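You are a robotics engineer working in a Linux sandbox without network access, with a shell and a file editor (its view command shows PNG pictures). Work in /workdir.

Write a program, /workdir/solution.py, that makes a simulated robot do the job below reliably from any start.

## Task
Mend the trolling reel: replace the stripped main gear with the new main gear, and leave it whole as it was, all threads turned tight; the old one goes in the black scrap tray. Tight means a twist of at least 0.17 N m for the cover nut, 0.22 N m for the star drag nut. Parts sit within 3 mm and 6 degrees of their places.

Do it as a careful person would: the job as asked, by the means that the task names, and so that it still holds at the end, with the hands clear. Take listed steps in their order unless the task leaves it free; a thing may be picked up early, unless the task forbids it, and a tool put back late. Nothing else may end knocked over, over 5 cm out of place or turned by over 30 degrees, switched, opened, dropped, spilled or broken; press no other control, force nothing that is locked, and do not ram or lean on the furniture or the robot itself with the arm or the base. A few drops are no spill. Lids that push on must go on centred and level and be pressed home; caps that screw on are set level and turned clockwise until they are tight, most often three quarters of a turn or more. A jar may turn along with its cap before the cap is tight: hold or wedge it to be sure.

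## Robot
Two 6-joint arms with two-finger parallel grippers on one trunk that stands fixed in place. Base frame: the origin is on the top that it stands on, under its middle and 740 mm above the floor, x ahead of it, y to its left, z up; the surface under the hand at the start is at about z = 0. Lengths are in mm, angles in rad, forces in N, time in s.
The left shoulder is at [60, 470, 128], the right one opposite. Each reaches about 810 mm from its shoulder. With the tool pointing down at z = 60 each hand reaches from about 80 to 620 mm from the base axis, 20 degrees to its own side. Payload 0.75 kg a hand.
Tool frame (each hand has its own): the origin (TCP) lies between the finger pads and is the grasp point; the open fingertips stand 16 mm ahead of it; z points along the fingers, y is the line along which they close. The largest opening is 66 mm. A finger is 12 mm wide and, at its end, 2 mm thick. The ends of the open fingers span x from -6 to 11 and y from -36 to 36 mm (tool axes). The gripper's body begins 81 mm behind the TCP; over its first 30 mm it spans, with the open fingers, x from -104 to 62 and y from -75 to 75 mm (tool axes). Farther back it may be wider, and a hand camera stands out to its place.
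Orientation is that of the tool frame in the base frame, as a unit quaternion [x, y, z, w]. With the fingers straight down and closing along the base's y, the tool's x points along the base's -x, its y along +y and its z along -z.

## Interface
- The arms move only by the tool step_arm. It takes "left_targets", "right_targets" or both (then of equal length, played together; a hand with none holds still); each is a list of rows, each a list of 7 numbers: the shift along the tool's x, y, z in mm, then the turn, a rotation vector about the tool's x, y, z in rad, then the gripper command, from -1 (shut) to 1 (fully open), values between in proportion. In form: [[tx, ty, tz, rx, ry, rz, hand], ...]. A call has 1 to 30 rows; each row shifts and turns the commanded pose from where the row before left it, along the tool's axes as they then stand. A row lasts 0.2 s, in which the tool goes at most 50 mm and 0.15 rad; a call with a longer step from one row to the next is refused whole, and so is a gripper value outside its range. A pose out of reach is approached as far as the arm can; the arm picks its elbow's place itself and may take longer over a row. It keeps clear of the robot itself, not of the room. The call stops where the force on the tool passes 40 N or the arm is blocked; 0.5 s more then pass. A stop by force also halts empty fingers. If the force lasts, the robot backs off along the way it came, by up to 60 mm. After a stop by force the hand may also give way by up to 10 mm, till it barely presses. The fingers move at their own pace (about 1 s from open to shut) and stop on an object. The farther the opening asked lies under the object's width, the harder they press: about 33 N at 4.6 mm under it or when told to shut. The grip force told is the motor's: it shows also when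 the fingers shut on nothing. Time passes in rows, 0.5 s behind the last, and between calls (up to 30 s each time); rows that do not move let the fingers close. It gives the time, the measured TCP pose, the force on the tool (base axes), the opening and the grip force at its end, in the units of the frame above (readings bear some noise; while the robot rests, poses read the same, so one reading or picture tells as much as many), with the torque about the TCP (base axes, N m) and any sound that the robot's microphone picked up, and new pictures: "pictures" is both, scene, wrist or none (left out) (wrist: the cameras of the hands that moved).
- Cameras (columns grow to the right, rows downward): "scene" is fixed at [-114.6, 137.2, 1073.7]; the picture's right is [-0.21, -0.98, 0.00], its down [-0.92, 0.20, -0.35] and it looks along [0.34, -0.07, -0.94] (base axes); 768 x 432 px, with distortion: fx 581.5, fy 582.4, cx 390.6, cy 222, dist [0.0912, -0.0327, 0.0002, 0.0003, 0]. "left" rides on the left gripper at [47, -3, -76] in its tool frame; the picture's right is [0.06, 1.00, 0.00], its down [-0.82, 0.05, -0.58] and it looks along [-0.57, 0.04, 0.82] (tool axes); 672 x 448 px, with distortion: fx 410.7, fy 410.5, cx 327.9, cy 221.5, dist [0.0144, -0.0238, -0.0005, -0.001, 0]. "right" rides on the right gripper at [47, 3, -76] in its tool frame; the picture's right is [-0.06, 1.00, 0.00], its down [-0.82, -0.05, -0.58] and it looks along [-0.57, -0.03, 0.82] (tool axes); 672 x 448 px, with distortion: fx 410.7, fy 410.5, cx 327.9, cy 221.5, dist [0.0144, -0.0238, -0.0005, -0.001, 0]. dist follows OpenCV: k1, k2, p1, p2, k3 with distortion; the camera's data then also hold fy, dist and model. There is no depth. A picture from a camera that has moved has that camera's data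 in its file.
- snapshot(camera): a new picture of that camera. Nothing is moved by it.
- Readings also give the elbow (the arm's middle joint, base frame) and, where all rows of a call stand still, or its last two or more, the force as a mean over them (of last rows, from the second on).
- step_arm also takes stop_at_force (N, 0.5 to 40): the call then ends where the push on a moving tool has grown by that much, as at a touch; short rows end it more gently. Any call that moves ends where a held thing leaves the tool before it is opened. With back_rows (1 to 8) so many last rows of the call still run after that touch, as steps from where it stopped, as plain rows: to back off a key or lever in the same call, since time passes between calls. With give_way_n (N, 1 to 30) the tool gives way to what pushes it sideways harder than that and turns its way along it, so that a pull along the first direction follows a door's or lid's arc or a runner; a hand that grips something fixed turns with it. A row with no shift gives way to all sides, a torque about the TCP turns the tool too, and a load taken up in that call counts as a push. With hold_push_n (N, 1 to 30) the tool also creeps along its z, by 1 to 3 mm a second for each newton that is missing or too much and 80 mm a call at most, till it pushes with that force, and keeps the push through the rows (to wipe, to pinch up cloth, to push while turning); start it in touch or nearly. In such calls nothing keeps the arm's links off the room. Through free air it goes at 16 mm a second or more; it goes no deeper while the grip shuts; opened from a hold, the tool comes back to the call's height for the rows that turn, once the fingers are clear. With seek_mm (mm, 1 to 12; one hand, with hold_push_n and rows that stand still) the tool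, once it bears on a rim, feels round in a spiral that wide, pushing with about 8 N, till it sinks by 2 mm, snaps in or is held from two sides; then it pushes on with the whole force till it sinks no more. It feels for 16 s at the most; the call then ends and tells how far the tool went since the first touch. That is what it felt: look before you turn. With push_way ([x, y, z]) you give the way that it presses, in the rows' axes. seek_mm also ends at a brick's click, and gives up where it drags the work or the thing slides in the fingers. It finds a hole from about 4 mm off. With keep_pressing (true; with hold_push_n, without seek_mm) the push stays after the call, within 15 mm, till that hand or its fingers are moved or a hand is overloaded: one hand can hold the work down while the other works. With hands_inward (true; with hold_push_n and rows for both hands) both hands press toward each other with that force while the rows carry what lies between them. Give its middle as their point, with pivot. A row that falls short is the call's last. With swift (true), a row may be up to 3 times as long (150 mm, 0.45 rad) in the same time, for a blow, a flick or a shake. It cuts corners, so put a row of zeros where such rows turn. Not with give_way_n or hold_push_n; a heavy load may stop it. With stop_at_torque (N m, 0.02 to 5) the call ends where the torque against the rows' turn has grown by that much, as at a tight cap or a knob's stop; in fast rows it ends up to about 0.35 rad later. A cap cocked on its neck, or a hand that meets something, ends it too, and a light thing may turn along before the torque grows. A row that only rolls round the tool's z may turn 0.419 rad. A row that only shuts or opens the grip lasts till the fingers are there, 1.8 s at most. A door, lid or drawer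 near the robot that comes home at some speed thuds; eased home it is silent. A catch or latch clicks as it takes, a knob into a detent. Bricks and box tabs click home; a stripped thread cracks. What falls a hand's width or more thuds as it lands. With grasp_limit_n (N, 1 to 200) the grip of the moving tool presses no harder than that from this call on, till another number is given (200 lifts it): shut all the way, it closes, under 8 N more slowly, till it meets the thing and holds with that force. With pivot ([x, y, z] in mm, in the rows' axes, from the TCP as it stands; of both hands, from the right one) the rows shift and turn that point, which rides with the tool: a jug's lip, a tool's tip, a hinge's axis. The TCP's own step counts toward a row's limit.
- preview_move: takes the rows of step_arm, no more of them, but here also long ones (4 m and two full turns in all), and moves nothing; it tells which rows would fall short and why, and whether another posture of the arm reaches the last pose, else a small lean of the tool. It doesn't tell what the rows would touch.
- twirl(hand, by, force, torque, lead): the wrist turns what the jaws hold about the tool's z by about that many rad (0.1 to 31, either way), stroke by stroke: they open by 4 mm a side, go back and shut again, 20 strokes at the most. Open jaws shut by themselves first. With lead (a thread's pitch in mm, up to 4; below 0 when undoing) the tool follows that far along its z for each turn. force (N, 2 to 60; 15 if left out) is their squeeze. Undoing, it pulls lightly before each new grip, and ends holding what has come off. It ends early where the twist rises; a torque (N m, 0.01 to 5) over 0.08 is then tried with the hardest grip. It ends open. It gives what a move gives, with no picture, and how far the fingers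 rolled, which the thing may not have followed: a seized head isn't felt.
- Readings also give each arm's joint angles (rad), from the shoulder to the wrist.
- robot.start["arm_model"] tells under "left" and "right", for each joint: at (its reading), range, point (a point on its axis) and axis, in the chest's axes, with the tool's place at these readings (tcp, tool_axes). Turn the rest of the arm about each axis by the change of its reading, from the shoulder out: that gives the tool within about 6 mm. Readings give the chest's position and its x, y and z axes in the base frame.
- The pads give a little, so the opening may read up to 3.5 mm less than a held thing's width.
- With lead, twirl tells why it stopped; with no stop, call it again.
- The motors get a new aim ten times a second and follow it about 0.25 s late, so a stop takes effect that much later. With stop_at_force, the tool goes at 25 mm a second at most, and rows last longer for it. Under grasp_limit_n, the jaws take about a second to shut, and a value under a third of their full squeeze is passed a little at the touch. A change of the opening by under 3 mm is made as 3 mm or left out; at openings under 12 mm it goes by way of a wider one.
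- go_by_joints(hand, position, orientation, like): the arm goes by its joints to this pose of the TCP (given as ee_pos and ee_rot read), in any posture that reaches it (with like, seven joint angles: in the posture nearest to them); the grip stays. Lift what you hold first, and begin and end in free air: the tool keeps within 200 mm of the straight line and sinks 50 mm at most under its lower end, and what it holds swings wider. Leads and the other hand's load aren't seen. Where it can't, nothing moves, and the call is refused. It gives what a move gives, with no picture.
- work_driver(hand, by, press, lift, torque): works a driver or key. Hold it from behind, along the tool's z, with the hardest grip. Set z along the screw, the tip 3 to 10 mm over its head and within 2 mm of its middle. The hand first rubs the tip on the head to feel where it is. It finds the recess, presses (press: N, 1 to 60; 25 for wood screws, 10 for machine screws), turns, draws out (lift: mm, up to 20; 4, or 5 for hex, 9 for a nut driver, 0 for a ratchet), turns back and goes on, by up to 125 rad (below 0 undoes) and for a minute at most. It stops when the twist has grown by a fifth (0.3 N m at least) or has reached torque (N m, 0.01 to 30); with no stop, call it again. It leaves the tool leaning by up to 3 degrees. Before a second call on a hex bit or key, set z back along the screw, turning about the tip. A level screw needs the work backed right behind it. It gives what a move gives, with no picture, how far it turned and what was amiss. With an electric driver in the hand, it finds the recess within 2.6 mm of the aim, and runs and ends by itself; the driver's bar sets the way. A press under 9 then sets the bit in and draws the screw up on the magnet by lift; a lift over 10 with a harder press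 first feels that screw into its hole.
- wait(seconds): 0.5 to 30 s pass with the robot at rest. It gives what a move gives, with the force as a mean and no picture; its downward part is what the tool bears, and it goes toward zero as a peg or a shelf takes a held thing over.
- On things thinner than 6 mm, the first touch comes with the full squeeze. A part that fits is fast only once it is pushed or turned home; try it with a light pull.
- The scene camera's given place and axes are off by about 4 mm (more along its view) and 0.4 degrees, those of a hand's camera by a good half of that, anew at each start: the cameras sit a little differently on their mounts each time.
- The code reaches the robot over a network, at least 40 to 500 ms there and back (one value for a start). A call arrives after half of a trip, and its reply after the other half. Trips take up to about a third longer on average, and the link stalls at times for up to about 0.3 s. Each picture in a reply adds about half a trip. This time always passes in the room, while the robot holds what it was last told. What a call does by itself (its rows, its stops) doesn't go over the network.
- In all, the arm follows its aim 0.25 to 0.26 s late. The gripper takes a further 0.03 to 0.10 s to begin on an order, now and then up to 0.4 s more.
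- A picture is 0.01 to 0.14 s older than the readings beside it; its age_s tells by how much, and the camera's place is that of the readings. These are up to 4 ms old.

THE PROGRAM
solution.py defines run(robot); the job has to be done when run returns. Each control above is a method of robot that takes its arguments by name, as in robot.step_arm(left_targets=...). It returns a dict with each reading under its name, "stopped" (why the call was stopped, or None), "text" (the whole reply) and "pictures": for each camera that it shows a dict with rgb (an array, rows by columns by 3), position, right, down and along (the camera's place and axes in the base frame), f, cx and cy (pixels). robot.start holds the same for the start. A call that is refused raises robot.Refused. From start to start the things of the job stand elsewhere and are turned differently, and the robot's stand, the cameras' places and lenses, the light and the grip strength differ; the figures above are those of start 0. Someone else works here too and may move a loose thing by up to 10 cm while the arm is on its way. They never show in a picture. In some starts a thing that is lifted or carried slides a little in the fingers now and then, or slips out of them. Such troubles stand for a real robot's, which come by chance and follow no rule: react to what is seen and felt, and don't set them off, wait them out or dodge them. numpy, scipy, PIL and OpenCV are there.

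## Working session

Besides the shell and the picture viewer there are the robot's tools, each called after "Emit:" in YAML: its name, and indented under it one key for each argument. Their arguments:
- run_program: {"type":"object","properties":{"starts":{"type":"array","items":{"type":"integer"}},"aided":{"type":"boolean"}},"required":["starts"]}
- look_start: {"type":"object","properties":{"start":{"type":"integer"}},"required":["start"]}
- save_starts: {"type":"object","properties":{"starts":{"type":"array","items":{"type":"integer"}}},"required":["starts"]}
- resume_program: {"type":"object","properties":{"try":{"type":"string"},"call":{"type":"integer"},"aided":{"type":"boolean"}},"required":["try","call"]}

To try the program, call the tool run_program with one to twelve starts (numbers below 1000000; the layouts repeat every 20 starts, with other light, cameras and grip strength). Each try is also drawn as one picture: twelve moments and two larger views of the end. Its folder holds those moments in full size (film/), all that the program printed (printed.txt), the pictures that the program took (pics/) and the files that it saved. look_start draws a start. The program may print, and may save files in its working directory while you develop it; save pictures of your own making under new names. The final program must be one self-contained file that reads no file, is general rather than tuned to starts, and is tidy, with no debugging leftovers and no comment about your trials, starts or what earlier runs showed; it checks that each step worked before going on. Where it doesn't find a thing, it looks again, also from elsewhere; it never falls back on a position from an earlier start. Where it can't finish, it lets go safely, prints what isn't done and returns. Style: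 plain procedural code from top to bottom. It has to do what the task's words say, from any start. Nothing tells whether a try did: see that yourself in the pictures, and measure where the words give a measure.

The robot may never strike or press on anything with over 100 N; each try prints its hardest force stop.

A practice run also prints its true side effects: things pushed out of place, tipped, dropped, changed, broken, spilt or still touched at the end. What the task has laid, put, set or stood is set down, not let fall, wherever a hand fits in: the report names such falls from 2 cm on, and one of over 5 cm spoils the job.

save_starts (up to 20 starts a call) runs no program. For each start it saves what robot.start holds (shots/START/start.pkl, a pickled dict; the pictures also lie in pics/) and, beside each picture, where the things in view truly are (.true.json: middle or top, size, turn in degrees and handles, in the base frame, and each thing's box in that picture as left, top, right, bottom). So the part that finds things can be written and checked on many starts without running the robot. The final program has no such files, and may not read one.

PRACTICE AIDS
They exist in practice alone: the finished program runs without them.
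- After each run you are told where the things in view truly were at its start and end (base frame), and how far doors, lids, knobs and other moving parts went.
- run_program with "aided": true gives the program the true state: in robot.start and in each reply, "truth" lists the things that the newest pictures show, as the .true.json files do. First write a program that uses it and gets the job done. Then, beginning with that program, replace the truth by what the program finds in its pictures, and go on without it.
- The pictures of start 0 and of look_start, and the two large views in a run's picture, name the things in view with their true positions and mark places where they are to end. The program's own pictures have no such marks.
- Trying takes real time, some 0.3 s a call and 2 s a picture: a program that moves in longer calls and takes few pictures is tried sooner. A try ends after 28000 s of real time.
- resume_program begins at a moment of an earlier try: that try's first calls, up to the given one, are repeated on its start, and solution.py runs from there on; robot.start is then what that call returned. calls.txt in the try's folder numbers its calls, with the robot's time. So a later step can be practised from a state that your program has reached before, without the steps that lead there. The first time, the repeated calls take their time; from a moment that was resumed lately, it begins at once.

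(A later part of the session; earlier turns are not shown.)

```bash
cd /workdir/dev && wc -l *.py && cat geo.py kin.py hand.py parts.py
```

```text
   45 bundle.py
  236 ctl.py
   21 f1.py
   15 f2.py
   17 f3.py
   22 f4.py
    8 f5.py
  226 geo.py
   26 hand.py
   40 harness.py
   38 kin.py
   17 mont.py
   44 parts.py
  133 see.py
   36 util.py
   24 vw.py
  333 work.py
   14 y1.py
   59 y2.py
   13 y3.py
   15 y4.py
 1382 total
import numpy as np, cv2
from scipy.spatial import ConvexHull
from scipy.spatial.transform import Rotation as Rot


def frame(p=(0, 0, 0), yaw=0.0):
    T = np.eye(4)
    T[:2, :2] = [[np.cos(yaw), -np.sin(yaw)], [np.sin(yaw), np.cos(yaw)]]
    T[:3, 3] = p
    return T


def twist(v):
    T = np.eye(4)
    T[:3, :3] = Rot.from_rotvec(v[3:]).as_matrix()
    T[:3, 3] = v[:3]
    return T


def untwist(T):
    return np.r_[T[:3, 3], Rot.from_matrix(T[:3, :3]).as_rotvec()]


inv = np.linalg.inv


def yaw_of(T):
    return np.arctan2(T[1, 0], T[0, 0])


def apply(T, p):
    return np.asarray(p, float) @ T[:3, :3].T + T[:3, 3]


def ring(r, z, x=0.0, y=0.0, n=48):
    a = np.arange(n) * 2 * np.pi / n
    return np.c_[x + r * np.cos(a), y + r * np.sin(a), np.full(n, float(z))]


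def solid(points, spacing=1.5, seen=True):
    points = np.asarray(points, float)
    hull = ConvexHull(points)
    eq = hull.equations
    rows = []
    for f, corners in enumerate(hull.simplices):
        for k, g in enumerate(hull.neighbors[f]):
            if seen and g > f and eq[f, :3] @ eq[g, :3] < 0.99999:
                a, b = points[np.delete(corners, k)]
                length = np.linalg.norm(b - a)
                n = max(1, round(length / spacing))
                for s in (np.arange(n) + 0.5) / n:
                    rows.append(np.r_[a + s * (b - a), (b - a) / n, eq[f, :3], eq[g, :3], eq[f, :3] @ eq[g, :3] < 0.8])
    middle = (points.max(0) + points.min(0)) / 2
    return dict(points=points[hull.vertices], planes=np.unique(eq.round(6), axis=0), edges=np.reshape(rows, (-1, 13)),
                middle=middle, radius=np.linalg.norm(points - middle, axis=1).max())


def lathe(profile, x=0.0, y=0.0, **options):
    return solid(np.vstack([ring(r, z, x, y) for r, z in profile]), **options)


def prism(outline, z0, z1, **options):
    return solid([(x, y, z) for x, y in outline for z in (z0, z1)], **options)


def box(x0, x1, y0, y1, z0, z1, **options):
    return prism([(x0, y0), (x1, y0), (x1, y1), (x0, y1)], z0, z1, **options)


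def mark(r, z, x=0.0, y=0.0, up=1):
    p = ring(r, z, x, y, 32)
    step = (np.roll(p, -1, 0) - np.roll(p, 1, 0)) / 2
    return dict(points=p, planes=None, edges=np.c_[p, step, np.tile([0, 0, up, 0, 0, up, 1], (32, 1))])


def project(cam, p):
    z = np.maximum(p[:, 2], 1.0)
    x, y = p[:, 0] / z, p[:, 1] / z
    k1, k2, p1, p2, k3 = cam['dist']
    r2 = np.minimum(x * x + y * y, 1.3)
    s = 1 + r2 * (k1 + r2 * (k2 + r2 * k3))
    return np.c_[cam['f'] * (x * s + 2 * p1 * x * y + p2 * (r2 + 2 * x * x)) + cam['cx'],
                 cam['fy'] * (y * s + p1 * (r2 + 2 * y * y) + 2 * p2 * x * y) + cam['cy']]


def rays(cam, uv):
    K = np.array([[cam['f'], 0, cam['cx']], [0, cam['fy'], cam['cy']], [0, 0, 1]])
    xy = cv2.undistortPoints(np.reshape(uv, (-1, 1, 2)).astype(float), K, np.asarray(cam['dist'], float))[:, 0]
    return np.c_[xy, np.ones(len(xy))]


def camera_pose(pic):
    T = np.eye(4)
    T[:3, :3] = Rot.from_matrix(np.c_[pic['right'], pic['down'], pic['along']]).as_matrix()
    T[:3, 3] = pic['position']
    return T


def depth_along(items, d, shrink=0.0):
    """items: (solids, pose in the camera's frame). Least multiple of each ray d at which it meets a solid."""
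    best = np.full(len(d), np.inf)
    for solids, T in items:
        eye, way = inv(T)[:3, 3], d @ T[:3, :3]
        unit = way / np.linalg.norm(way, axis=1, keepdims=True)
        for s in solids:
            if s['planes'] is None:
                continue
            off = s['middle'] - eye
            near = np.flatnonzero(off @ off - np.maximum(unit @ off, 0) ** 2 < s['radius'] ** 2)
            gap = -(s['planes'][:, :3] @ eye + s['planes'][:, 3]) - shrink
            rate = way[near] @ s['planes'][:, :3].T
            t = gap / np.where(np.abs(rate) < 1e-9, 1e-9, rate)
            enter = np.where(rate < -1e-9, t, 0).max(1, initial=0)
            leave = np.where(rate >= -1e-9, t, np.inf).min(1, initial=np.inf)
            best[near] = np.minimum(best[near], np.where(enter < leave, enter, np.inf))
    return best


def visible_edges(cam, solids, T, others=(), margin=3):
    """Points and steps (own frame) of the edges of solids at T that the camera sees."""
    e = np.vstack([s['edges'] for s in solids])
    view = inv(T)[:3, 3] - e[:, :3]
    a, b = (view * e[:, 6:9]).sum(1) > 0, (view * e[:, 9:12]).sum(1) > 0
    e = e[(a != b) | (a & (e[:, 12] > 0))]
    p = apply(T, e[:, :3])
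    uv = project(cam, p)
    H, W = cam['rgb'].shape[:2]
    keep = (p[:, 2] > 20) & (uv > margin).all(1) & (uv < (W - 1 - margin, H - 1 - margin)).all(1)
    e, p = e[keep], p[keep]
    keep = depth_along([(solids, T), *others], p, 0.12) > 1
    return e[keep, :3], e[keep, 3:6]


def edge_image(cam):
    if 'edge' not in cam:
        cam['edge'] = cv2.GaussianBlur(np.log(cam['rgb'].astype(np.float32) + 25), (0, 0), 0.7)
    return cam['edge']


def edge_peaks(cam, uv, normal, reach):
    """Offsets along each normal at which the picture has an edge running the same way, and their strengths (0 to 1)."""
    s = np.arange(-reach - 2, reach + 3, dtype=np.float32)
    along = normal[:, ::-1] * (1, -1)
    grid = (uv[:, None, None] + s[None, None, :, None] * normal[:, None, None]
            + np.array([-1.5, 0, 1.5])[None, :, None, None] * along[:, None, None]).astype(np.float32)
    values = cv2.remap(edge_image(cam), grid.reshape(len(uv), -1, 2), None, cv2.INTER_LINEAR,
                       borderMode=cv2.BORDER_REPLICATE).reshape(len(uv), 3, len(s), 3)
    line = values.mean(1)
    g = np.linalg.norm(line[:, 2:] - line[:, :-2], axis=2) / 2
    cross = np.linalg.norm(values[:, 2, 2:-2] - values[:, 0, 2:-2], axis=2) / 3
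    a, b, c = g[:, :-2], g[:, 1:-1], g[:, 2:]
    offset = s[2:-2] + np.clip(0.5 * (a - c) / np.minimum(a - 2 * b + c, -1e-6), -0.5, 0.5)
    strength = ((b >= a) & (b > c)) * b ** 4 / (b ** 4 + 0.035 ** 4) * (0.5 + 0.5 * np.minimum(b / 0.2, 1)) / (1 + (cross / (0.45 * b + 1e-6)) ** 4)
    return offset, strength


def image_normals(cam, p, step):
    uv = project(cam, p)
    t = project(cam, p + step) - uv
    length = np.linalg.norm(t, axis=1) + 1e-9
    return uv, t[:, ::-1] * (-1, 1) / length[:, None], np.minimum(length / 5, 1)


def edge_misses(cam, p, step, sigma):
    """For edge points p (camera frame): normals, the way to the picture's edge in px, and weights."""
    uv, normal, share = image_normals(cam, p, step)
    offset, strength = edge_peaks(cam, uv, normal, int(2.5 * sigma) + 2)
    w = strength * np.exp(-0.5 * (offset / sigma) ** 2)
    total = w.sum(1) + 1e-9
    return uv, normal, (w * offset).sum(1) / total, share * total / (total + 0.15), share


def edge_maps(cam, spread):
    """For 12 directions, how well each pixel lies on an edge with that normal, beyond the clutter round it."""
    if ('maps', spread) not in cam:
        gx, gy = (cv2.Sobel(edge_image(cam), cv2.CV_32F, dx, 1 - dx) / 8 for dx in (1, 0))
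        xx, xy, yy = (gx * gx).sum(2), (gx * gy).sum(2), (gy * gy).sum(2)
        strength, angle = (xx + yy) / (xx + yy + 0.035 ** 2), np.arctan2(2 * xy, xx - yy)
        disk = cv2.getStructuringElement(cv2.MORPH_ELLIPSE, (2 * spread - 1, 2 * spread - 1))
        maps = []
        for k in range(12):
            m = cv2.dilate((strength * np.maximum(np.cos(angle - k * np.pi / 6), 0) ** 3).astype(np.float32), disk)
            maps.append(np.pad(cv2.GaussianBlur(m, (0, 0), 0.5 * spread) - 0.6 * cv2.GaussianBlur(m, (0, 0), 6 + 2 * spread), 1))
        cam['maps', spread] = np.array(maps)
    return cam['maps', spread]


def scan(cam, solids, T, shifts, spread, others=(), most=120):
    """How well the edges of solids match the picture at T (camera frame) after each of the shifts."""
    own, step = visible_edges(cam, solids, T, others, -200)
    if len(own) < 8:
        return np.zeros(len(shifts))
    pick = np.linspace(0, len(own) - 1, min(most, len(own))).astype(int)
    p = apply(T, own[pick])
    _, normal, share = image_normals(cam, p, step[pick] @ T[:3, :3].T)
    kind = np.round(np.arctan2(normal[:, 1], normal[:, 0]) * 12 / np.pi).astype(int) % 12
    maps = edge_maps(cam, spread)
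    uv = project(cam, (shifts[:, None] + p).reshape(-1, 3)).reshape(len(shifts), -1, 2)
    uv = np.clip(uv + 1.5, 0, (maps.shape[2] - 1, maps.shape[1] - 1)).astype(int)
    return maps[kind, uv[..., 1], uv[..., 0]] @ share / share.sum()


def pixel_jacobian(cam, p, normal):
    """Change of the picture's position along the normal for a shift of p (camera frame)."""
    n = normal * (cam['f'], cam['fy']) / p[:, 2:]
    return np.c_[n, -(n * p[:, :2]).sum(1) / p[:, 2]]


def fit_pose(cam, solids, T, sigmas, spread, others=(), prior=None):
    """Pose of solids in the camera's frame, from T on. spread: how far it may be off (own axes, mm and rad)."""
    prior = T if prior is None else prior
    stiff = np.diag(1 / np.square(spread))
    H = stiff
    for k, sigma in enumerate(sigmas):
        if k % 3 == 0:
            own, step = visible_edges(cam, solids, T, others)
            if len(own) < 5:
                return T, 0.0, H
        p = apply(T, own)
        _, normal, miss, w, share = edge_misses(cam, p, step @ T[:3, :3].T, sigma)
        g = pixel_jacobian(cam, p, normal) @ T[:3, :3]
        J = np.c_[g, np.cross(own, g)]
        Jw = J.T * (w / max(1.5, sigma) ** 2)
        H = Jw @ J + stiff
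        T = T @ twist(np.linalg.solve(H, Jw @ miss - stiff @ untwist(inv(prior) @ T)))
    return T, w.sum() / share.sum(), H
import numpy as np
from geo import *
JOINTS = [0, 1, 3, 4, 5, 6]

def chain_of(start, side):
    m = start['arm_model'][side]
    chest = np.eye(4)
    chest[:3, :3], chest[:3, 3] = np.transpose(start['chest axes']), start['chest position']
    tool = np.eye(4)
    tool[:3, :3], tool[:3, 3] = Rot.from_matrix(np.transpose(m['tool_axes'])).as_matrix(), m['tcp']
    axes = np.array(m['axis'])[JOINTS] @ chest[:3, :3].T
    return dict(at=np.array(m['at'])[JOINTS], range=np.array(m['range'])[JOINTS], tool=chest @ tool,
                points=apply(chest, np.array(m['point'])[JOINTS]), axes=axes / np.linalg.norm(axes, axis=1, keepdims=True))

def forward(chain, q):
    """The tool's pose at the joint angles q, and its Jacobian (shift of the TCP, turn) in the base frame."""
    T, points, axes = np.eye(4), [], []
    for point, axis, R in zip(chain['points'], chain['axes'], Rot.from_rotvec(chain['axes'] * (q - chain['at'])[:, None]).as_matrix()):
        points.append(apply(T, point))
        axes.append(T[:3, :3] @ axis)
        step = np.eye(4)
        step[:3, :3], step[:3, 3] = R, point - R @ point
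        T = T @ step
    T = T @ chain['tool']
    return T, np.c_[np.cross(axes, T[:3, 3] - np.array(points)), axes].T

def gap(A, B):
    """Shift and turn, in the base frame, that take pose A to pose B."""
    return np.r_[B[:3, 3] - A[:3, 3], Rot.from_matrix(B[:3, :3] @ A[:3, :3].T).as_rotvec()]

def inverse(chain, T, q):
    for _ in range(40):
        now, J = forward(chain, q)
        step = np.linalg.lstsq(J, gap(now, T), rcond=None)[0]
        q = q + step * min(1, 0.4 / (np.abs(step).max() + 1e-12))
        if np.abs(step).max() < 1e-6:
            break
    return q
from geo import *

def finger(s):
    tip = [(x, s * y, 16.0) for x in (-0.3, 9.7) for y in (-0.1, 1.47)]
    edge = solid(tip + [(15.8, s * 2.75, -12.35), (-10.65, s * 2.75, -12.35), (15.2, s * 14.1, -12.35), (-8.6, s * 14.1, -12.35)], 1.0)
    e = edge['edges']
    edge['edges'] = e[(e[:, 2] > -11) & ~((e[:, 0] > 8.4) & (e[:, 2] < 15) & (np.abs(e[:, 4]) < 0.2 * np.abs(e[:, 5])))]
    blade = solid([(x, s * y, 16.6) for x in (-1.0, 10.4) for y in (-0.6, 2.2)]
                  + [(31.4, s * 6, -55), (-26.6, s * 6, -55), (25.4, s * 34, -55), (-22.6, s * 34, -55)], seen=False)
    root = solid([(x, s * y, z) for x, z in ((32.4, -52), (37.4, -59), (37.4, -72), (11.4, -72), (11.4, -52)) for y in (4, 27)], seen=False)
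    return [edge], [blade, root]

FINGERS = {s: finger(s) for s in (1, -1)}

def finger_items(T, width):
    return [(FINGERS[s][1], T @ frame((0, s * width / 2, 0))) for s in (1, -1)]

def fingertips(width):
    out = []
    for s in (1, -1):
        piece = dict(FINGERS[s][0][0], planes=None)
        piece['edges'] = piece['edges'] + np.r_[0, s * width / 2, np.zeros(11)]
        out.append(piece)
    return out

TIP, PAD = 17.7, 3.7
from geo import *

def egg(z, grow=0.0):
    return np.vstack([ring(52.2 + grow, z, -40, n=64), ring(36.2 + grow, z, 0, n=64)])

def knob(x):
    return lathe([(8.6, 10), (10, 14.7), (10, 31.9), (7.1, 35.9)], x)

STAR_ARM = [(x, s * y, z) for x, y in ((0, 5.6), (26.1, 3.3), (28, 0.1)) for s in (1, -1) for z in (1.8, 11.2)]
GEAR = [lathe([(26.8, 0), (26.8, 8)], seen=False), lathe([(13, 8), (13, 18)]), mark(5.65, 18.05)]
SHAPES = dict(
    body=[box(-130, 70, -75, 75, 0, 21.1, spacing=3), box(-118, -99, -25.7, 25.7, 21.1, 71.1, spacing=3),
          solid(np.vstack([egg(84.5), egg(92)]), spacing=2), lathe([(51.4, 21.1), (51.4, 31.7)], -40), lathe([(42, 31.7), (42, 84.5)], -40, seen=False),
          lathe([(3, 170), (3, 190), (1.9, 192)]), lathe([(3.95, 92), (3.95, 170)]), lathe([(2.9, 108), (2.9, 142.6), (2.1, 143.8)], -40),
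          lathe([(12, 92), (12, 108)], -40, seen=False)],
    old=GEAR, new=GEAR,
    drum=[lathe([(19, 0), (19, 10)]), mark(5.7, 10.05), mark(5.7, -0.05, up=-1)],
    cover=[solid(np.vstack([egg(0), egg(38)]), spacing=2), lathe([(21, 38), (21, 50)]), mark(4.8, 50.05), mark(4.1, 38.05, -40)],
    nut=[lathe([(7.6, 0), (7.6, 15)]), lathe([(12, 15), (12, 25)]), mark(3.2, 25.05), mark(3.2, -0.05, up=-1)],
    sleeve=[lathe([(9, 0), (9, 16)]), mark(4.85, 16.05), mark(4.85, -0.05, up=-1)],
    star=[solid(apply(frame(yaw=k * np.pi / 3), STAR_ARM)) for k in range(6)] + [lathe([(12, 0), (12, 12)]), mark(4.1, 12.05)],
    crank=[knob(46.5), knob(-46.5), solid(np.vstack([ring(r, z, x) for z in (0.9, 9.6) for r, x in ((11.2, 0), (7.1, 48.2), (7.1, -48.2))])), mark(4.3, 9.65)],
    cap=[lathe([(9.5, 0), (9.5, 14.4), (9.2, 16.5), (2, 18)])])
TURN = 2 * np.pi
PITCH, THREAD = 1.25, 8.0
SHAFT_TOP, STUB_TOP = 192.0, 143.8


def part(seat, tips, width, opening, spot, across=0.0, period=None, tight=None):
    """seat: its place on the reel. tips: the fingertips' height over its underside. width: the opening when it is held.
    across: the hand's turn against it. period: the turn after which it looks the same. tight: the twist to give it."""
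    return dict(seat=frame(seat), tips=tips, width=width, opening=opening, spot=spot, across=across, period=period, tight=tight)


PARTS = dict(
    cap=part((0, 0, 180), 3.5, 17.6, 34, (240, -550)),
    crank=part((0, 0, 170), 2, 21, 38, (285, -625), period=np.pi),
    star=part((0, 0, 158), 3, 37, 66, (270, -465), period=np.pi / 3, tight=0.40),
    sleeve=part((0, 0, 142), 3.5, 16.4, 34, (290, -550)),
    nut=part((-40, 0, 130), 15.5, 22.6, 33, (340, -550), tight=0.30),
    cover=part((0, 0, 92), 41, 41, 53, (445, -590), across=-np.pi / 2, period=TURN),
    drum=part((0, 0, 114), 2.5, 36.6, 54, (345, -465)),
    old=part((0, 0, 96), 10.5, 25.2, 42, None),
    new=part((0, 0, 96), 10.5, 25.2, 42, (345, -465)))
```

```bash
cd /workdir/dev && cat ctl.py see.py
```

```text
from geo import *
from kin import *
from hand import *
from parts import *

DOWN = np.diag([-1.0, 1, -1, 1])
OPEN = 66.0
WEIGHTS = np.array([2, 2, 1, 80, 80, 80])
EFFORT = np.array([60, 200, 40, 60, 60, 30])


class Trouble(Exception):
    """A step did not work out."""


def down(p, heading):
    return frame(p, heading) @ DOWN


def heading_of(T):
    return np.arctan2(-T[0, 1], T[1, 1])


def wrap(angle, period=2 * np.pi):
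    return (angle + period / 2) % period - period / 2


def note(arm, reply):
    side = arm['side']
    arm['read'] = np.eye(4)
    arm['read'][:3, :3], arm['read'][:3, 3] = Rot.from_quat(reply[side + '_ee_rot']).as_matrix(), reply[side + '_ee_pos']
    arm['q'] = inverse(arm['chain'], arm['read'], np.array(reply[side + '_joint angles'])[JOINTS])
    arm['width'] = reply[side + '_grip_width']
    arm['force'], arm['torque'] = np.array(reply[side + '_wrist_force']), np.array(reply[side + '_wrist_torque'])
    arm['stopped'], arm['text'] = reply['stopped'], reply['text']


def new_arm(robot, side):
    arm = dict(side=side, chain=chain_of(robot.start, side), errors=np.zeros(12), grip=OPEN, held=None,
               doubt=np.diag(np.r_[[0.025] * 6, .5, .5, 2, .004, .004, .004, 10, 10, 1, .1] ** 2),
               droop=np.array([0, -0.012, -0.002, 0, 0, 0]), trim=np.zeros(6), way=np.zeros(6),
               slack=np.array([0.0025, 0.01, 0.0045, 0.002, 0.002, 0.002]))
    note(arm, robot.start)
    arm['aim'], arm['goal'], arm['shoulder'] = arm['read'], arm['q'], arm['chain']['points'][1]
    cam = dict(robot.start['pictures'][side])
    given = inv(camera_pose(cam)) @ arm['read']
    tool, score, _ = fit_pose(cam, fingertips(arm['width']), given, [16, 12, 10, 8, 6, 4, 3, 2, 1.5, 1, 1], [3, 3, 3, .003, .003, .003])
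    dbg('mount', side, round(score, 2), untwist(inv(given) @ tool))
    arm['mount'], arm['given mount'] = inv(tool), inv(given)
    return arm


def true_pose(arm, q=None, errors=None):
    errors = arm['errors'] if errors is None else errors
    return forward(arm['chain'], (arm['q'] if q is None else q) + errors[:6])[0] @ twist(errors[6:])


def wanted(arm):
    return true_pose(arm, arm['goal'])


def joints_for(arm, T, near):
    """The angles that the motors read when the tool truly is at T."""
    return inverse(arm['chain'], T @ inv(twist(arm['errors'][6:])), near + arm['errors'][:6]) - arm['errors'][:6]


def bearing(arm, p):
    return np.arctan2(p[1] - arm['shoulder'][1], p[0] - arm['shoulder'][0])


def posture(arm, T):
    """Joint angles for T with the elbow up, or None where the arm can't take that pose with ease."""
    way = bearing(arm, T[:3, 3] - 200 * T[:3, 2])
    q = joints_for(arm, T, np.array([way, 0.1, 1.4, 0, 1.6, wrap(way - heading_of(T))]))
    q[5] = wrap(q[5])
    low, high = arm['chain']['range'].T
    if np.abs(gap(true_pose(arm, q), T)).max() < 0.01 and (q > low + 0.12).all() and (q < high - 0.12).all() and q[2] > 0.4:
        return q


def within_reach(arm, T):
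    """T, drawn toward the shoulder as far as needed."""
    way = bearing(arm, T[:3, 3])
    for back in range(0, 300, 3):
        near = frame((-back * np.cos(way), -back * np.sin(way), 0)) @ T
        if posture(arm, near) is not None:
            return near
    raise Trouble('a pose is out of reach')


def shifted(T, step):
    out = T.copy()
    out[:3, :3] = Rot.from_rotvec(step[3:]).as_matrix() @ T[:3, :3]
    out[:3, 3] += step[:3]
    return out


def line(A, B, pace):
    step = gap(A, B)
    n = int(max(np.linalg.norm(step[:3]) / pace, np.linalg.norm(step[3:]) / 0.12)) + 1
    return [shifted(A, step * k / n) for k in range(1, n + 1)]


def check_hold(arm):
    if arm['held'] and (arm['width'] < PARTS[arm['held']]['width'] - 5 or 'left the tool' in (arm['stopped'] or '')):
        raise Trouble('the %s is not in the fingers' % arm['held'])


def play(robot, arm, aims, **options):
    """Sends the commanded poses as rows. Tells whether all of them ran."""
    rows = [[float(v) for v in (*untwist(inv(A) @ B), np.clip(arm['grip'] / 33 - 1, -1, 1))] for A, B in zip([arm['aim']] + aims, aims)]
    for k in range(0, len(rows), 30):
        note(arm, robot.step_arm(**{arm['side'] + '_targets': rows[k:k + 30]}, **options))
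        if arm['stopped'] or 'out of reach' in arm['text']:
            state('STOP', arm)
            arm['aim'], arm['goal'], arm['way'] = arm['read'], arm['q'], np.zeros(6)
            check_hold(arm)
            return False
    arm['aim'] = aims[-1].copy()
    check_hold(arm)
    return True


def command(arm, q):
    return forward(arm['chain'], q + arm['droop'] + arm['trim'] + arm['way'] * arm['slack'])[0]


def jump(robot, arm, T):
    """Commands the pose T outright."""
    arm['aim'] = T
    note(arm, robot.go_by_joints(hand=arm['side'], position=T[:3, 3].tolist(), orientation=Rot.from_matrix(T[:3, :3]).as_quat().tolist(),
                                 like=np.insert(arm['q'], 2, 0).tolist()))


def anchor(robot, arm):
    """Takes the strain out of the arm and makes the commanded pose known again."""
    arm['way'], arm['goal'] = np.zeros(6), arm['q']
    jump(robot, arm, command(arm, arm['q']))


def follow(robot, arm, poses, **options):
    """Leads the tool through true poses, allowing for the joints' droop and slack."""
    aims, turning = [arm['aim']], arm['q']
    for T in poses:
        q = arm['goal'] = joints_for(arm, T, arm['goal'])
        arm['way'] = np.where(np.abs(q - turning) > 0.002, np.sign(q - turning), arm['way'])
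        turning = turning + arm['way'] * np.maximum((q - turning) * arm['way'], 0)
        aim = command(arm, q)
        step = gap(aims[-1], aim)
        aims += [aim] if max(np.linalg.norm(step[:3]) / 49, np.linalg.norm(step[3:]) / 0.149) < 1 else line(aims[-1], aim, 40)
    return play(robot, arm, aims[1:], **options)


def settle(robot, arm, T, within):
    """Trims the command until the tool is at T. Tells how far off it stays."""
    for n in range(15):
        arm['trim'] = np.clip(arm['trim'] + 0.7 * (arm['goal'] - arm['q']) * np.abs(arm['way']), -0.045, 0.045)
        error = gap(true_pose(arm), T)
        miss = np.linalg.norm(error * (1, 1, 0.5, 35, 35, 25))
        if miss < within * (1 + 0.05 * n) or n == 14:
            break
        J = forward(arm['chain'], arm['q'])[1] * WEIGHTS[:, None]
        step = np.linalg.solve(J.T @ J + np.diag(EFFORT ** 2), J.T @ (error * WEIGHTS))
        arm['goal'], arm['way'] = arm['q'] + step, np.sign(step) * (np.abs(step) > 0.0008)
        play(robot, arm, line(arm['aim'], command(arm, arm['goal']), 40))
    arm['goal'], arm['way'] = arm['q'], np.zeros(6)
    dbg('settle', n, error * (1, 1, 1, 57, 57, 57))
    return miss


def move(robot, arm, T, within=None, pace=35):
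    """Takes the tool to T along a straight line."""
    T = within_reach(arm, T)
    start, turn = wanted(arm)[:3, 3], posture(arm, T) - arm['goal']
    way = T[:3, 3] - start
    n = int(max(np.linalg.norm(way) / pace, np.linalg.norm(turn[[0, 3, 5]]) / 0.13)) + 1
    poses = [true_pose(arm, arm['goal'] + turn * k / n) for k in range(n + 1)]
    for k, P in enumerate(poses):
        P[:3, 3] = start + way * k / n
    if np.linalg.norm(way) > 60:
        arm['trim'] = arm['trim'] * (1, 0, 0, 1, 0, 1)
    done = follow(robot, arm, poses[1:-1] + line(poses[-2], T, min(pace, 10) if within else pace))
    if done and within:
        settle(robot, arm, T, within)
    return done


def rise(robot, arm, z, pace=20):
    T = wanted(arm)
    T[2, 3] = z
    return move(robot, arm, T, pace=pace)


def lower(robot, arm, depth, step=2.5):
    """Goes down step by step, by depth at most. Tells whether the tool has come to bear on something."""
    for _ in range(int(np.ceil(depth / step))):
        z = arm['read'][2, 3]
        done = follow(robot, arm, line(wanted(arm), frame((0, 0, -step)) @ wanted(arm), 3))
        state('lower', arm)
        if not done or arm['force'][2] > 8 and z - arm['read'][2, 3] < 0.8 * step or arm['force'][2] > 12:
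            return True
    return False


def feel_slack(robot, arm):
    """Nods the shoulder to measure how far it trails either way."""
    q, lags = arm['goal'], []
    for ends in ((0, -0.06), (-0.06, 0)):
        play(robot, arm, [forward(arm['chain'], q + np.eye(6)[1] * a)[0] for a in np.linspace(*ends, 12)])
        lags.append(q[1] + ends[1] - arm['q'][1])
    arm['droop'][1], arm['slack'][1], arm['trim'][1] = np.mean(lags), max(0.45 * (lags[1] - lags[0]), 0), 0
    dbg('slack', np.multiply(lags, 1000))


def set_grip(robot, arm, width):
    arm['grip'] = width
    play(robot, arm, [arm['aim']])


def roll(robot, arm, by):
    """Rolls the open hand quickly about the middle of its pads."""
    n = int(abs(by) / 0.4) + 1
    turns = [frame((PAD, 0, 0), by * k / n) @ frame((-PAD, 0, 0)) for k in range(1, n + 1)]
    start = wanted(arm)
    for D in turns[::3] + turns[-1:]:
        arm['goal'] = joints_for(arm, start @ D, arm['goal'])
    arm['way'] = np.zeros(6)
    play(robot, arm, [arm['aim'] @ D for D in turns])


def screw(robot, arm, hold, by, step=0.13, rest=0, **options):
    """Turns the hand clockwise about the upright axis of a part at hold, and follows the thread."""
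    start = wanted(arm)
    axis = frame(apply(start, hold[:3, 3]))
    angles = np.linspace(0, by, int(abs(by) / step) + 2)[1:]
    return follow(robot, arm, [axis @ frame((0, 0, -PITCH * a / TURN), -a) @ inv(axis) @ start for a in np.r_[angles, [by] * rest]], **options)
from ctl import *

REEL_TOP = frame((0, 0, 150))
WIDE = (10, 10, 8, 8, 6, 6, 4, 4, 3, 3, 2, 2)
NEAR = (6, 6, 4, 3, 3, 2, 2, 1.5, 1.5)


def look(robot, arm):
    """A picture from the hand, with the camera's true pose and what the hand hides."""
    cam = dict(robot.snapshot(camera=arm['side'])['pictures'][arm['side']])
    cam['q'] = inverse(arm['chain'], camera_pose(cam) @ inv(arm['given mount']), arm['q'])
    cam['T'] = true_pose(arm, cam['q']) @ arm['mount']
    cam['hand'] = finger_items(inv(arm['mount']), arm['width'])
    return cam


def placed(solids, T):
    out = []
    for s in solids:
        e, R = s['edges'], T[:3, :3]
        s = dict(s, points=apply(T, s['points']), edges=np.c_[apply(T, e[:, :3]), e[:, 3:6] @ R.T, e[:, 6:9] @ R.T, e[:, 9:12] @ R.T, e[:, 12]])
        if s['planes'] is not None:
            normals = s['planes'][:, :3] @ R.T
            s.update(planes=np.c_[normals, s['planes'][:, 3] - normals @ T[:3, 3]], middle=apply(T, s['middle']))
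        out.append(s)
    return out


def reel_shape(job, without=None):
    return SHAPES['body'] + [s for name, T in job['on'].items() if name != without for s in placed(SHAPES[name], T)]


def grid(reach, step, heights=(0,)):
    """Level shifts of up to reach."""
    a = np.arange(-(reach // step), reach // step + 1) * step
    return np.array([(x, y, z) for x in a for y in a for z in heights if np.hypot(x, y) <= reach])


def best_match(cam, solids, P, shifts, turns, spread, others):
    """The pose P (base frame), shifted and turned about its own z so that it suits the picture best, in the camera's frame."""
    view = inv(cam['T'])
    scores = [scan(cam, solids, view @ P @ frame(yaw=turn), shifts @ view[:3, :3].T, spread, others) for turn in turns]
    k, i = np.unravel_index(np.argmax(scores), np.shape(scores))
    return view @ frame(shifts[i]) @ P @ frame(yaw=turns[k])


def learn(arm, q, seen, H, moved):
    """Kalman step on the arm's joint and tool errors and the reel's place, from the reel's top seen in the camera's frame.
    Tells whether what was seen is credible."""
    def miss(x):
        R = arm['reel'] @ frame(x[12:15], x[15]) @ REEL_TOP
        return untwist(inv(seen) @ inv(true_pose(arm, q, x[:12]) @ arm['mount']) @ R)

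    P = arm['doubt'] + np.diag(np.r_[np.zeros(12), moved, moved, min(moved / 3, 0.7), moved / 80] ** 2)
    x = np.r_[arm['errors'], 0, 0, 0, 0]
    r = miss(x)
    J = np.transpose([(miss(x + 1e-4 * d) - r) / 1e-4 for d in np.eye(16)])
    S = inv(J @ P @ J.T + inv(H) + np.diag(np.square([.3, .3, .3, .003, .003, .003])))
    dbg('surprise', round(r @ S @ r, 1))
    if r @ S @ r > 60:
        return False
    K = P @ J.T @ S
    x -= K @ r
    arm['doubt'] = P - K @ J @ P
    arm['errors'], arm['reel'] = x[:12], arm['reel'] @ frame(x[12:15], x[15])
    return True


def see_reel(robot, job, arm, name=None, moved=1.5):
    """Fits the reel in a new picture, and then by itself the named part on it. Tells whether they were there."""
    cam = look(robot, arm)
    solids = placed(reel_shape(job, name), inv(REEL_TOP))
    hand = cam['hand'] + ([(SHAPES[arm['held']], inv(arm['mount']) @ arm['hold'])] if arm['held'] else [])
    found = False
    for reach in (0, 24):
        others = hand + ([(SHAPES[name], inv(cam['T']) @ arm['reel'] @ job['on'][name])] if name else [])
        guess = inv(cam['T']) @ arm['reel'] @ REEL_TOP
        if reach or moved > 5:
            guess = best_match(cam, solids, arm['reel'] @ REEL_TOP, grid(max(reach, 20), 2.0), (-0.1, -0.05, 0, 0.05, 0.1), 3, others)
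        seen, score, H = fit_pose(cam, solids, guess, WIDE if reach or moved > 5 else NEAR, [8, 8, 8, .05, .05, .05], others)
        dbg('see', name, reach, round(score, 2), untwist(inv(inv(cam['T']) @ arm['reel'] @ REEL_TOP) @ seen) * (1, 1, 1, 57, 57, 57), len(visible_edges(cam, solids, seen, others)[0]))
        found = score > 0.68 and learn(arm, cam['q'], seen, H, max(moved, reach / 2))
        if found or arm['held']:
            break
    cam['T'] = true_pose(arm, cam['q']) @ arm['mount']
    if found and name:
        found = see_fitted(job, arm, cam, name)
    keep(cam, job, arm)
    return found


def see_fitted(job, arm, cam, name, heights=(-3, 3)):
    """Finds how high on its shaft a part sits and how it is turned."""
    others = cam['hand'] + [(reel_shape(job, name), inv(cam['T']) @ arm['reel'])]
    period = PARTS[name]['period']
    turns = np.arange(-period / 2, period / 2, 0.04) if period and name != 'cover' else (0,)
    guess = best_match(cam, SHAPES[name], arm['reel'] @ job['on'][name], grid(0, 1, np.arange(heights[0], heights[1] + 0.1, 0.75)), turns, 3, others)
    seen, score, _ = fit_pose(cam, SHAPES[name], guess, NEAR, [0.3, 0.3, 2, 0.01, 0.01, 0.05 if period else 0.001], others)
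    P = inv(arm['reel']) @ cam['T'] @ seen
    dbg('fitted', name, round(score, 2), untwist(inv(PARTS[name]['seat']) @ P) * (1, 1, 1, 57, 57, 57))
    if score > 0.6:
        job['on'][name] = frame((*PARTS[name]['seat'][:2, 3], P[2, 3]), yaw_of(P))
    return score > 0.6


def see_held(robot, arm):
    """Finds how the part sits in the fingers."""
    cam, name = look(robot, arm), arm['held']
    tool, P = inv(arm['mount']), true_pose(arm, cam['q']) @ arm['hold']
    slid = best_match(cam, SHAPES[name], P, grid(0, 1, np.arange(-9, 4, 0.75)), (0,), 3, cam['hand']) @ inv(arm['hold'])
    solids = placed(SHAPES[name], arm['hold'])
    seen, score, _ = fit_pose(cam, solids, tool, NEAR, [0.25, 0.2, 0.4, .003, .005, .01], cam['hand'])
    other, match, _ = fit_pose(cam, solids, slid, NEAR, [0.25, 0.2, 1.5, .003, .03, .01], cam['hand'])
    dbg('held', name, round(score, 2), untwist(inv(tool) @ seen) * (1, 1, 1, 57, 57, 57), 'MOVED' if match > score + 0.05 else '', round(match, 2), untwist(inv(tool) @ other) * (1, 1, 1, 57, 57, 57))
    if match > score + 0.05:
        seen, score = other, match
    if score > 0.6:
        arm['hold'] = inv(tool) @ seen @ arm['hold']
    keep(cam, DEV['job'], arm, 'held', [(name, tool @ arm['hold'])])
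    return score > 0.6


def see_part(robot, job, arm, name, reach):
    """Fits a part that lies within reach of where it is thought to be."""
    cam = look(robot, arm)
    turns = (-0.1, 0, 0.1) if PARTS[name]['period'] else (0,)
    guess = best_match(cam, SHAPES[name], job['lying'][name], grid(reach, 1.5), turns, 3, cam['hand'])
    seen, score, _ = fit_pose(cam, SHAPES[name], guess, NEAR, [8, 8, 1, .005, .005, .1], cam['hand'])
    dbg('part', name, round(score, 2), untwist(inv(job['lying'][name]) @ cam['T'] @ seen) * (1, 1, 1, 57, 57, 57), (cam['T'] @ seen)[:3, 3])
    if score > 0.65:
        job['lying'][name] = cam['T'] @ seen
    keep(cam, job, arm, 'part', [(name, seen)])
    return score > 0.65
```

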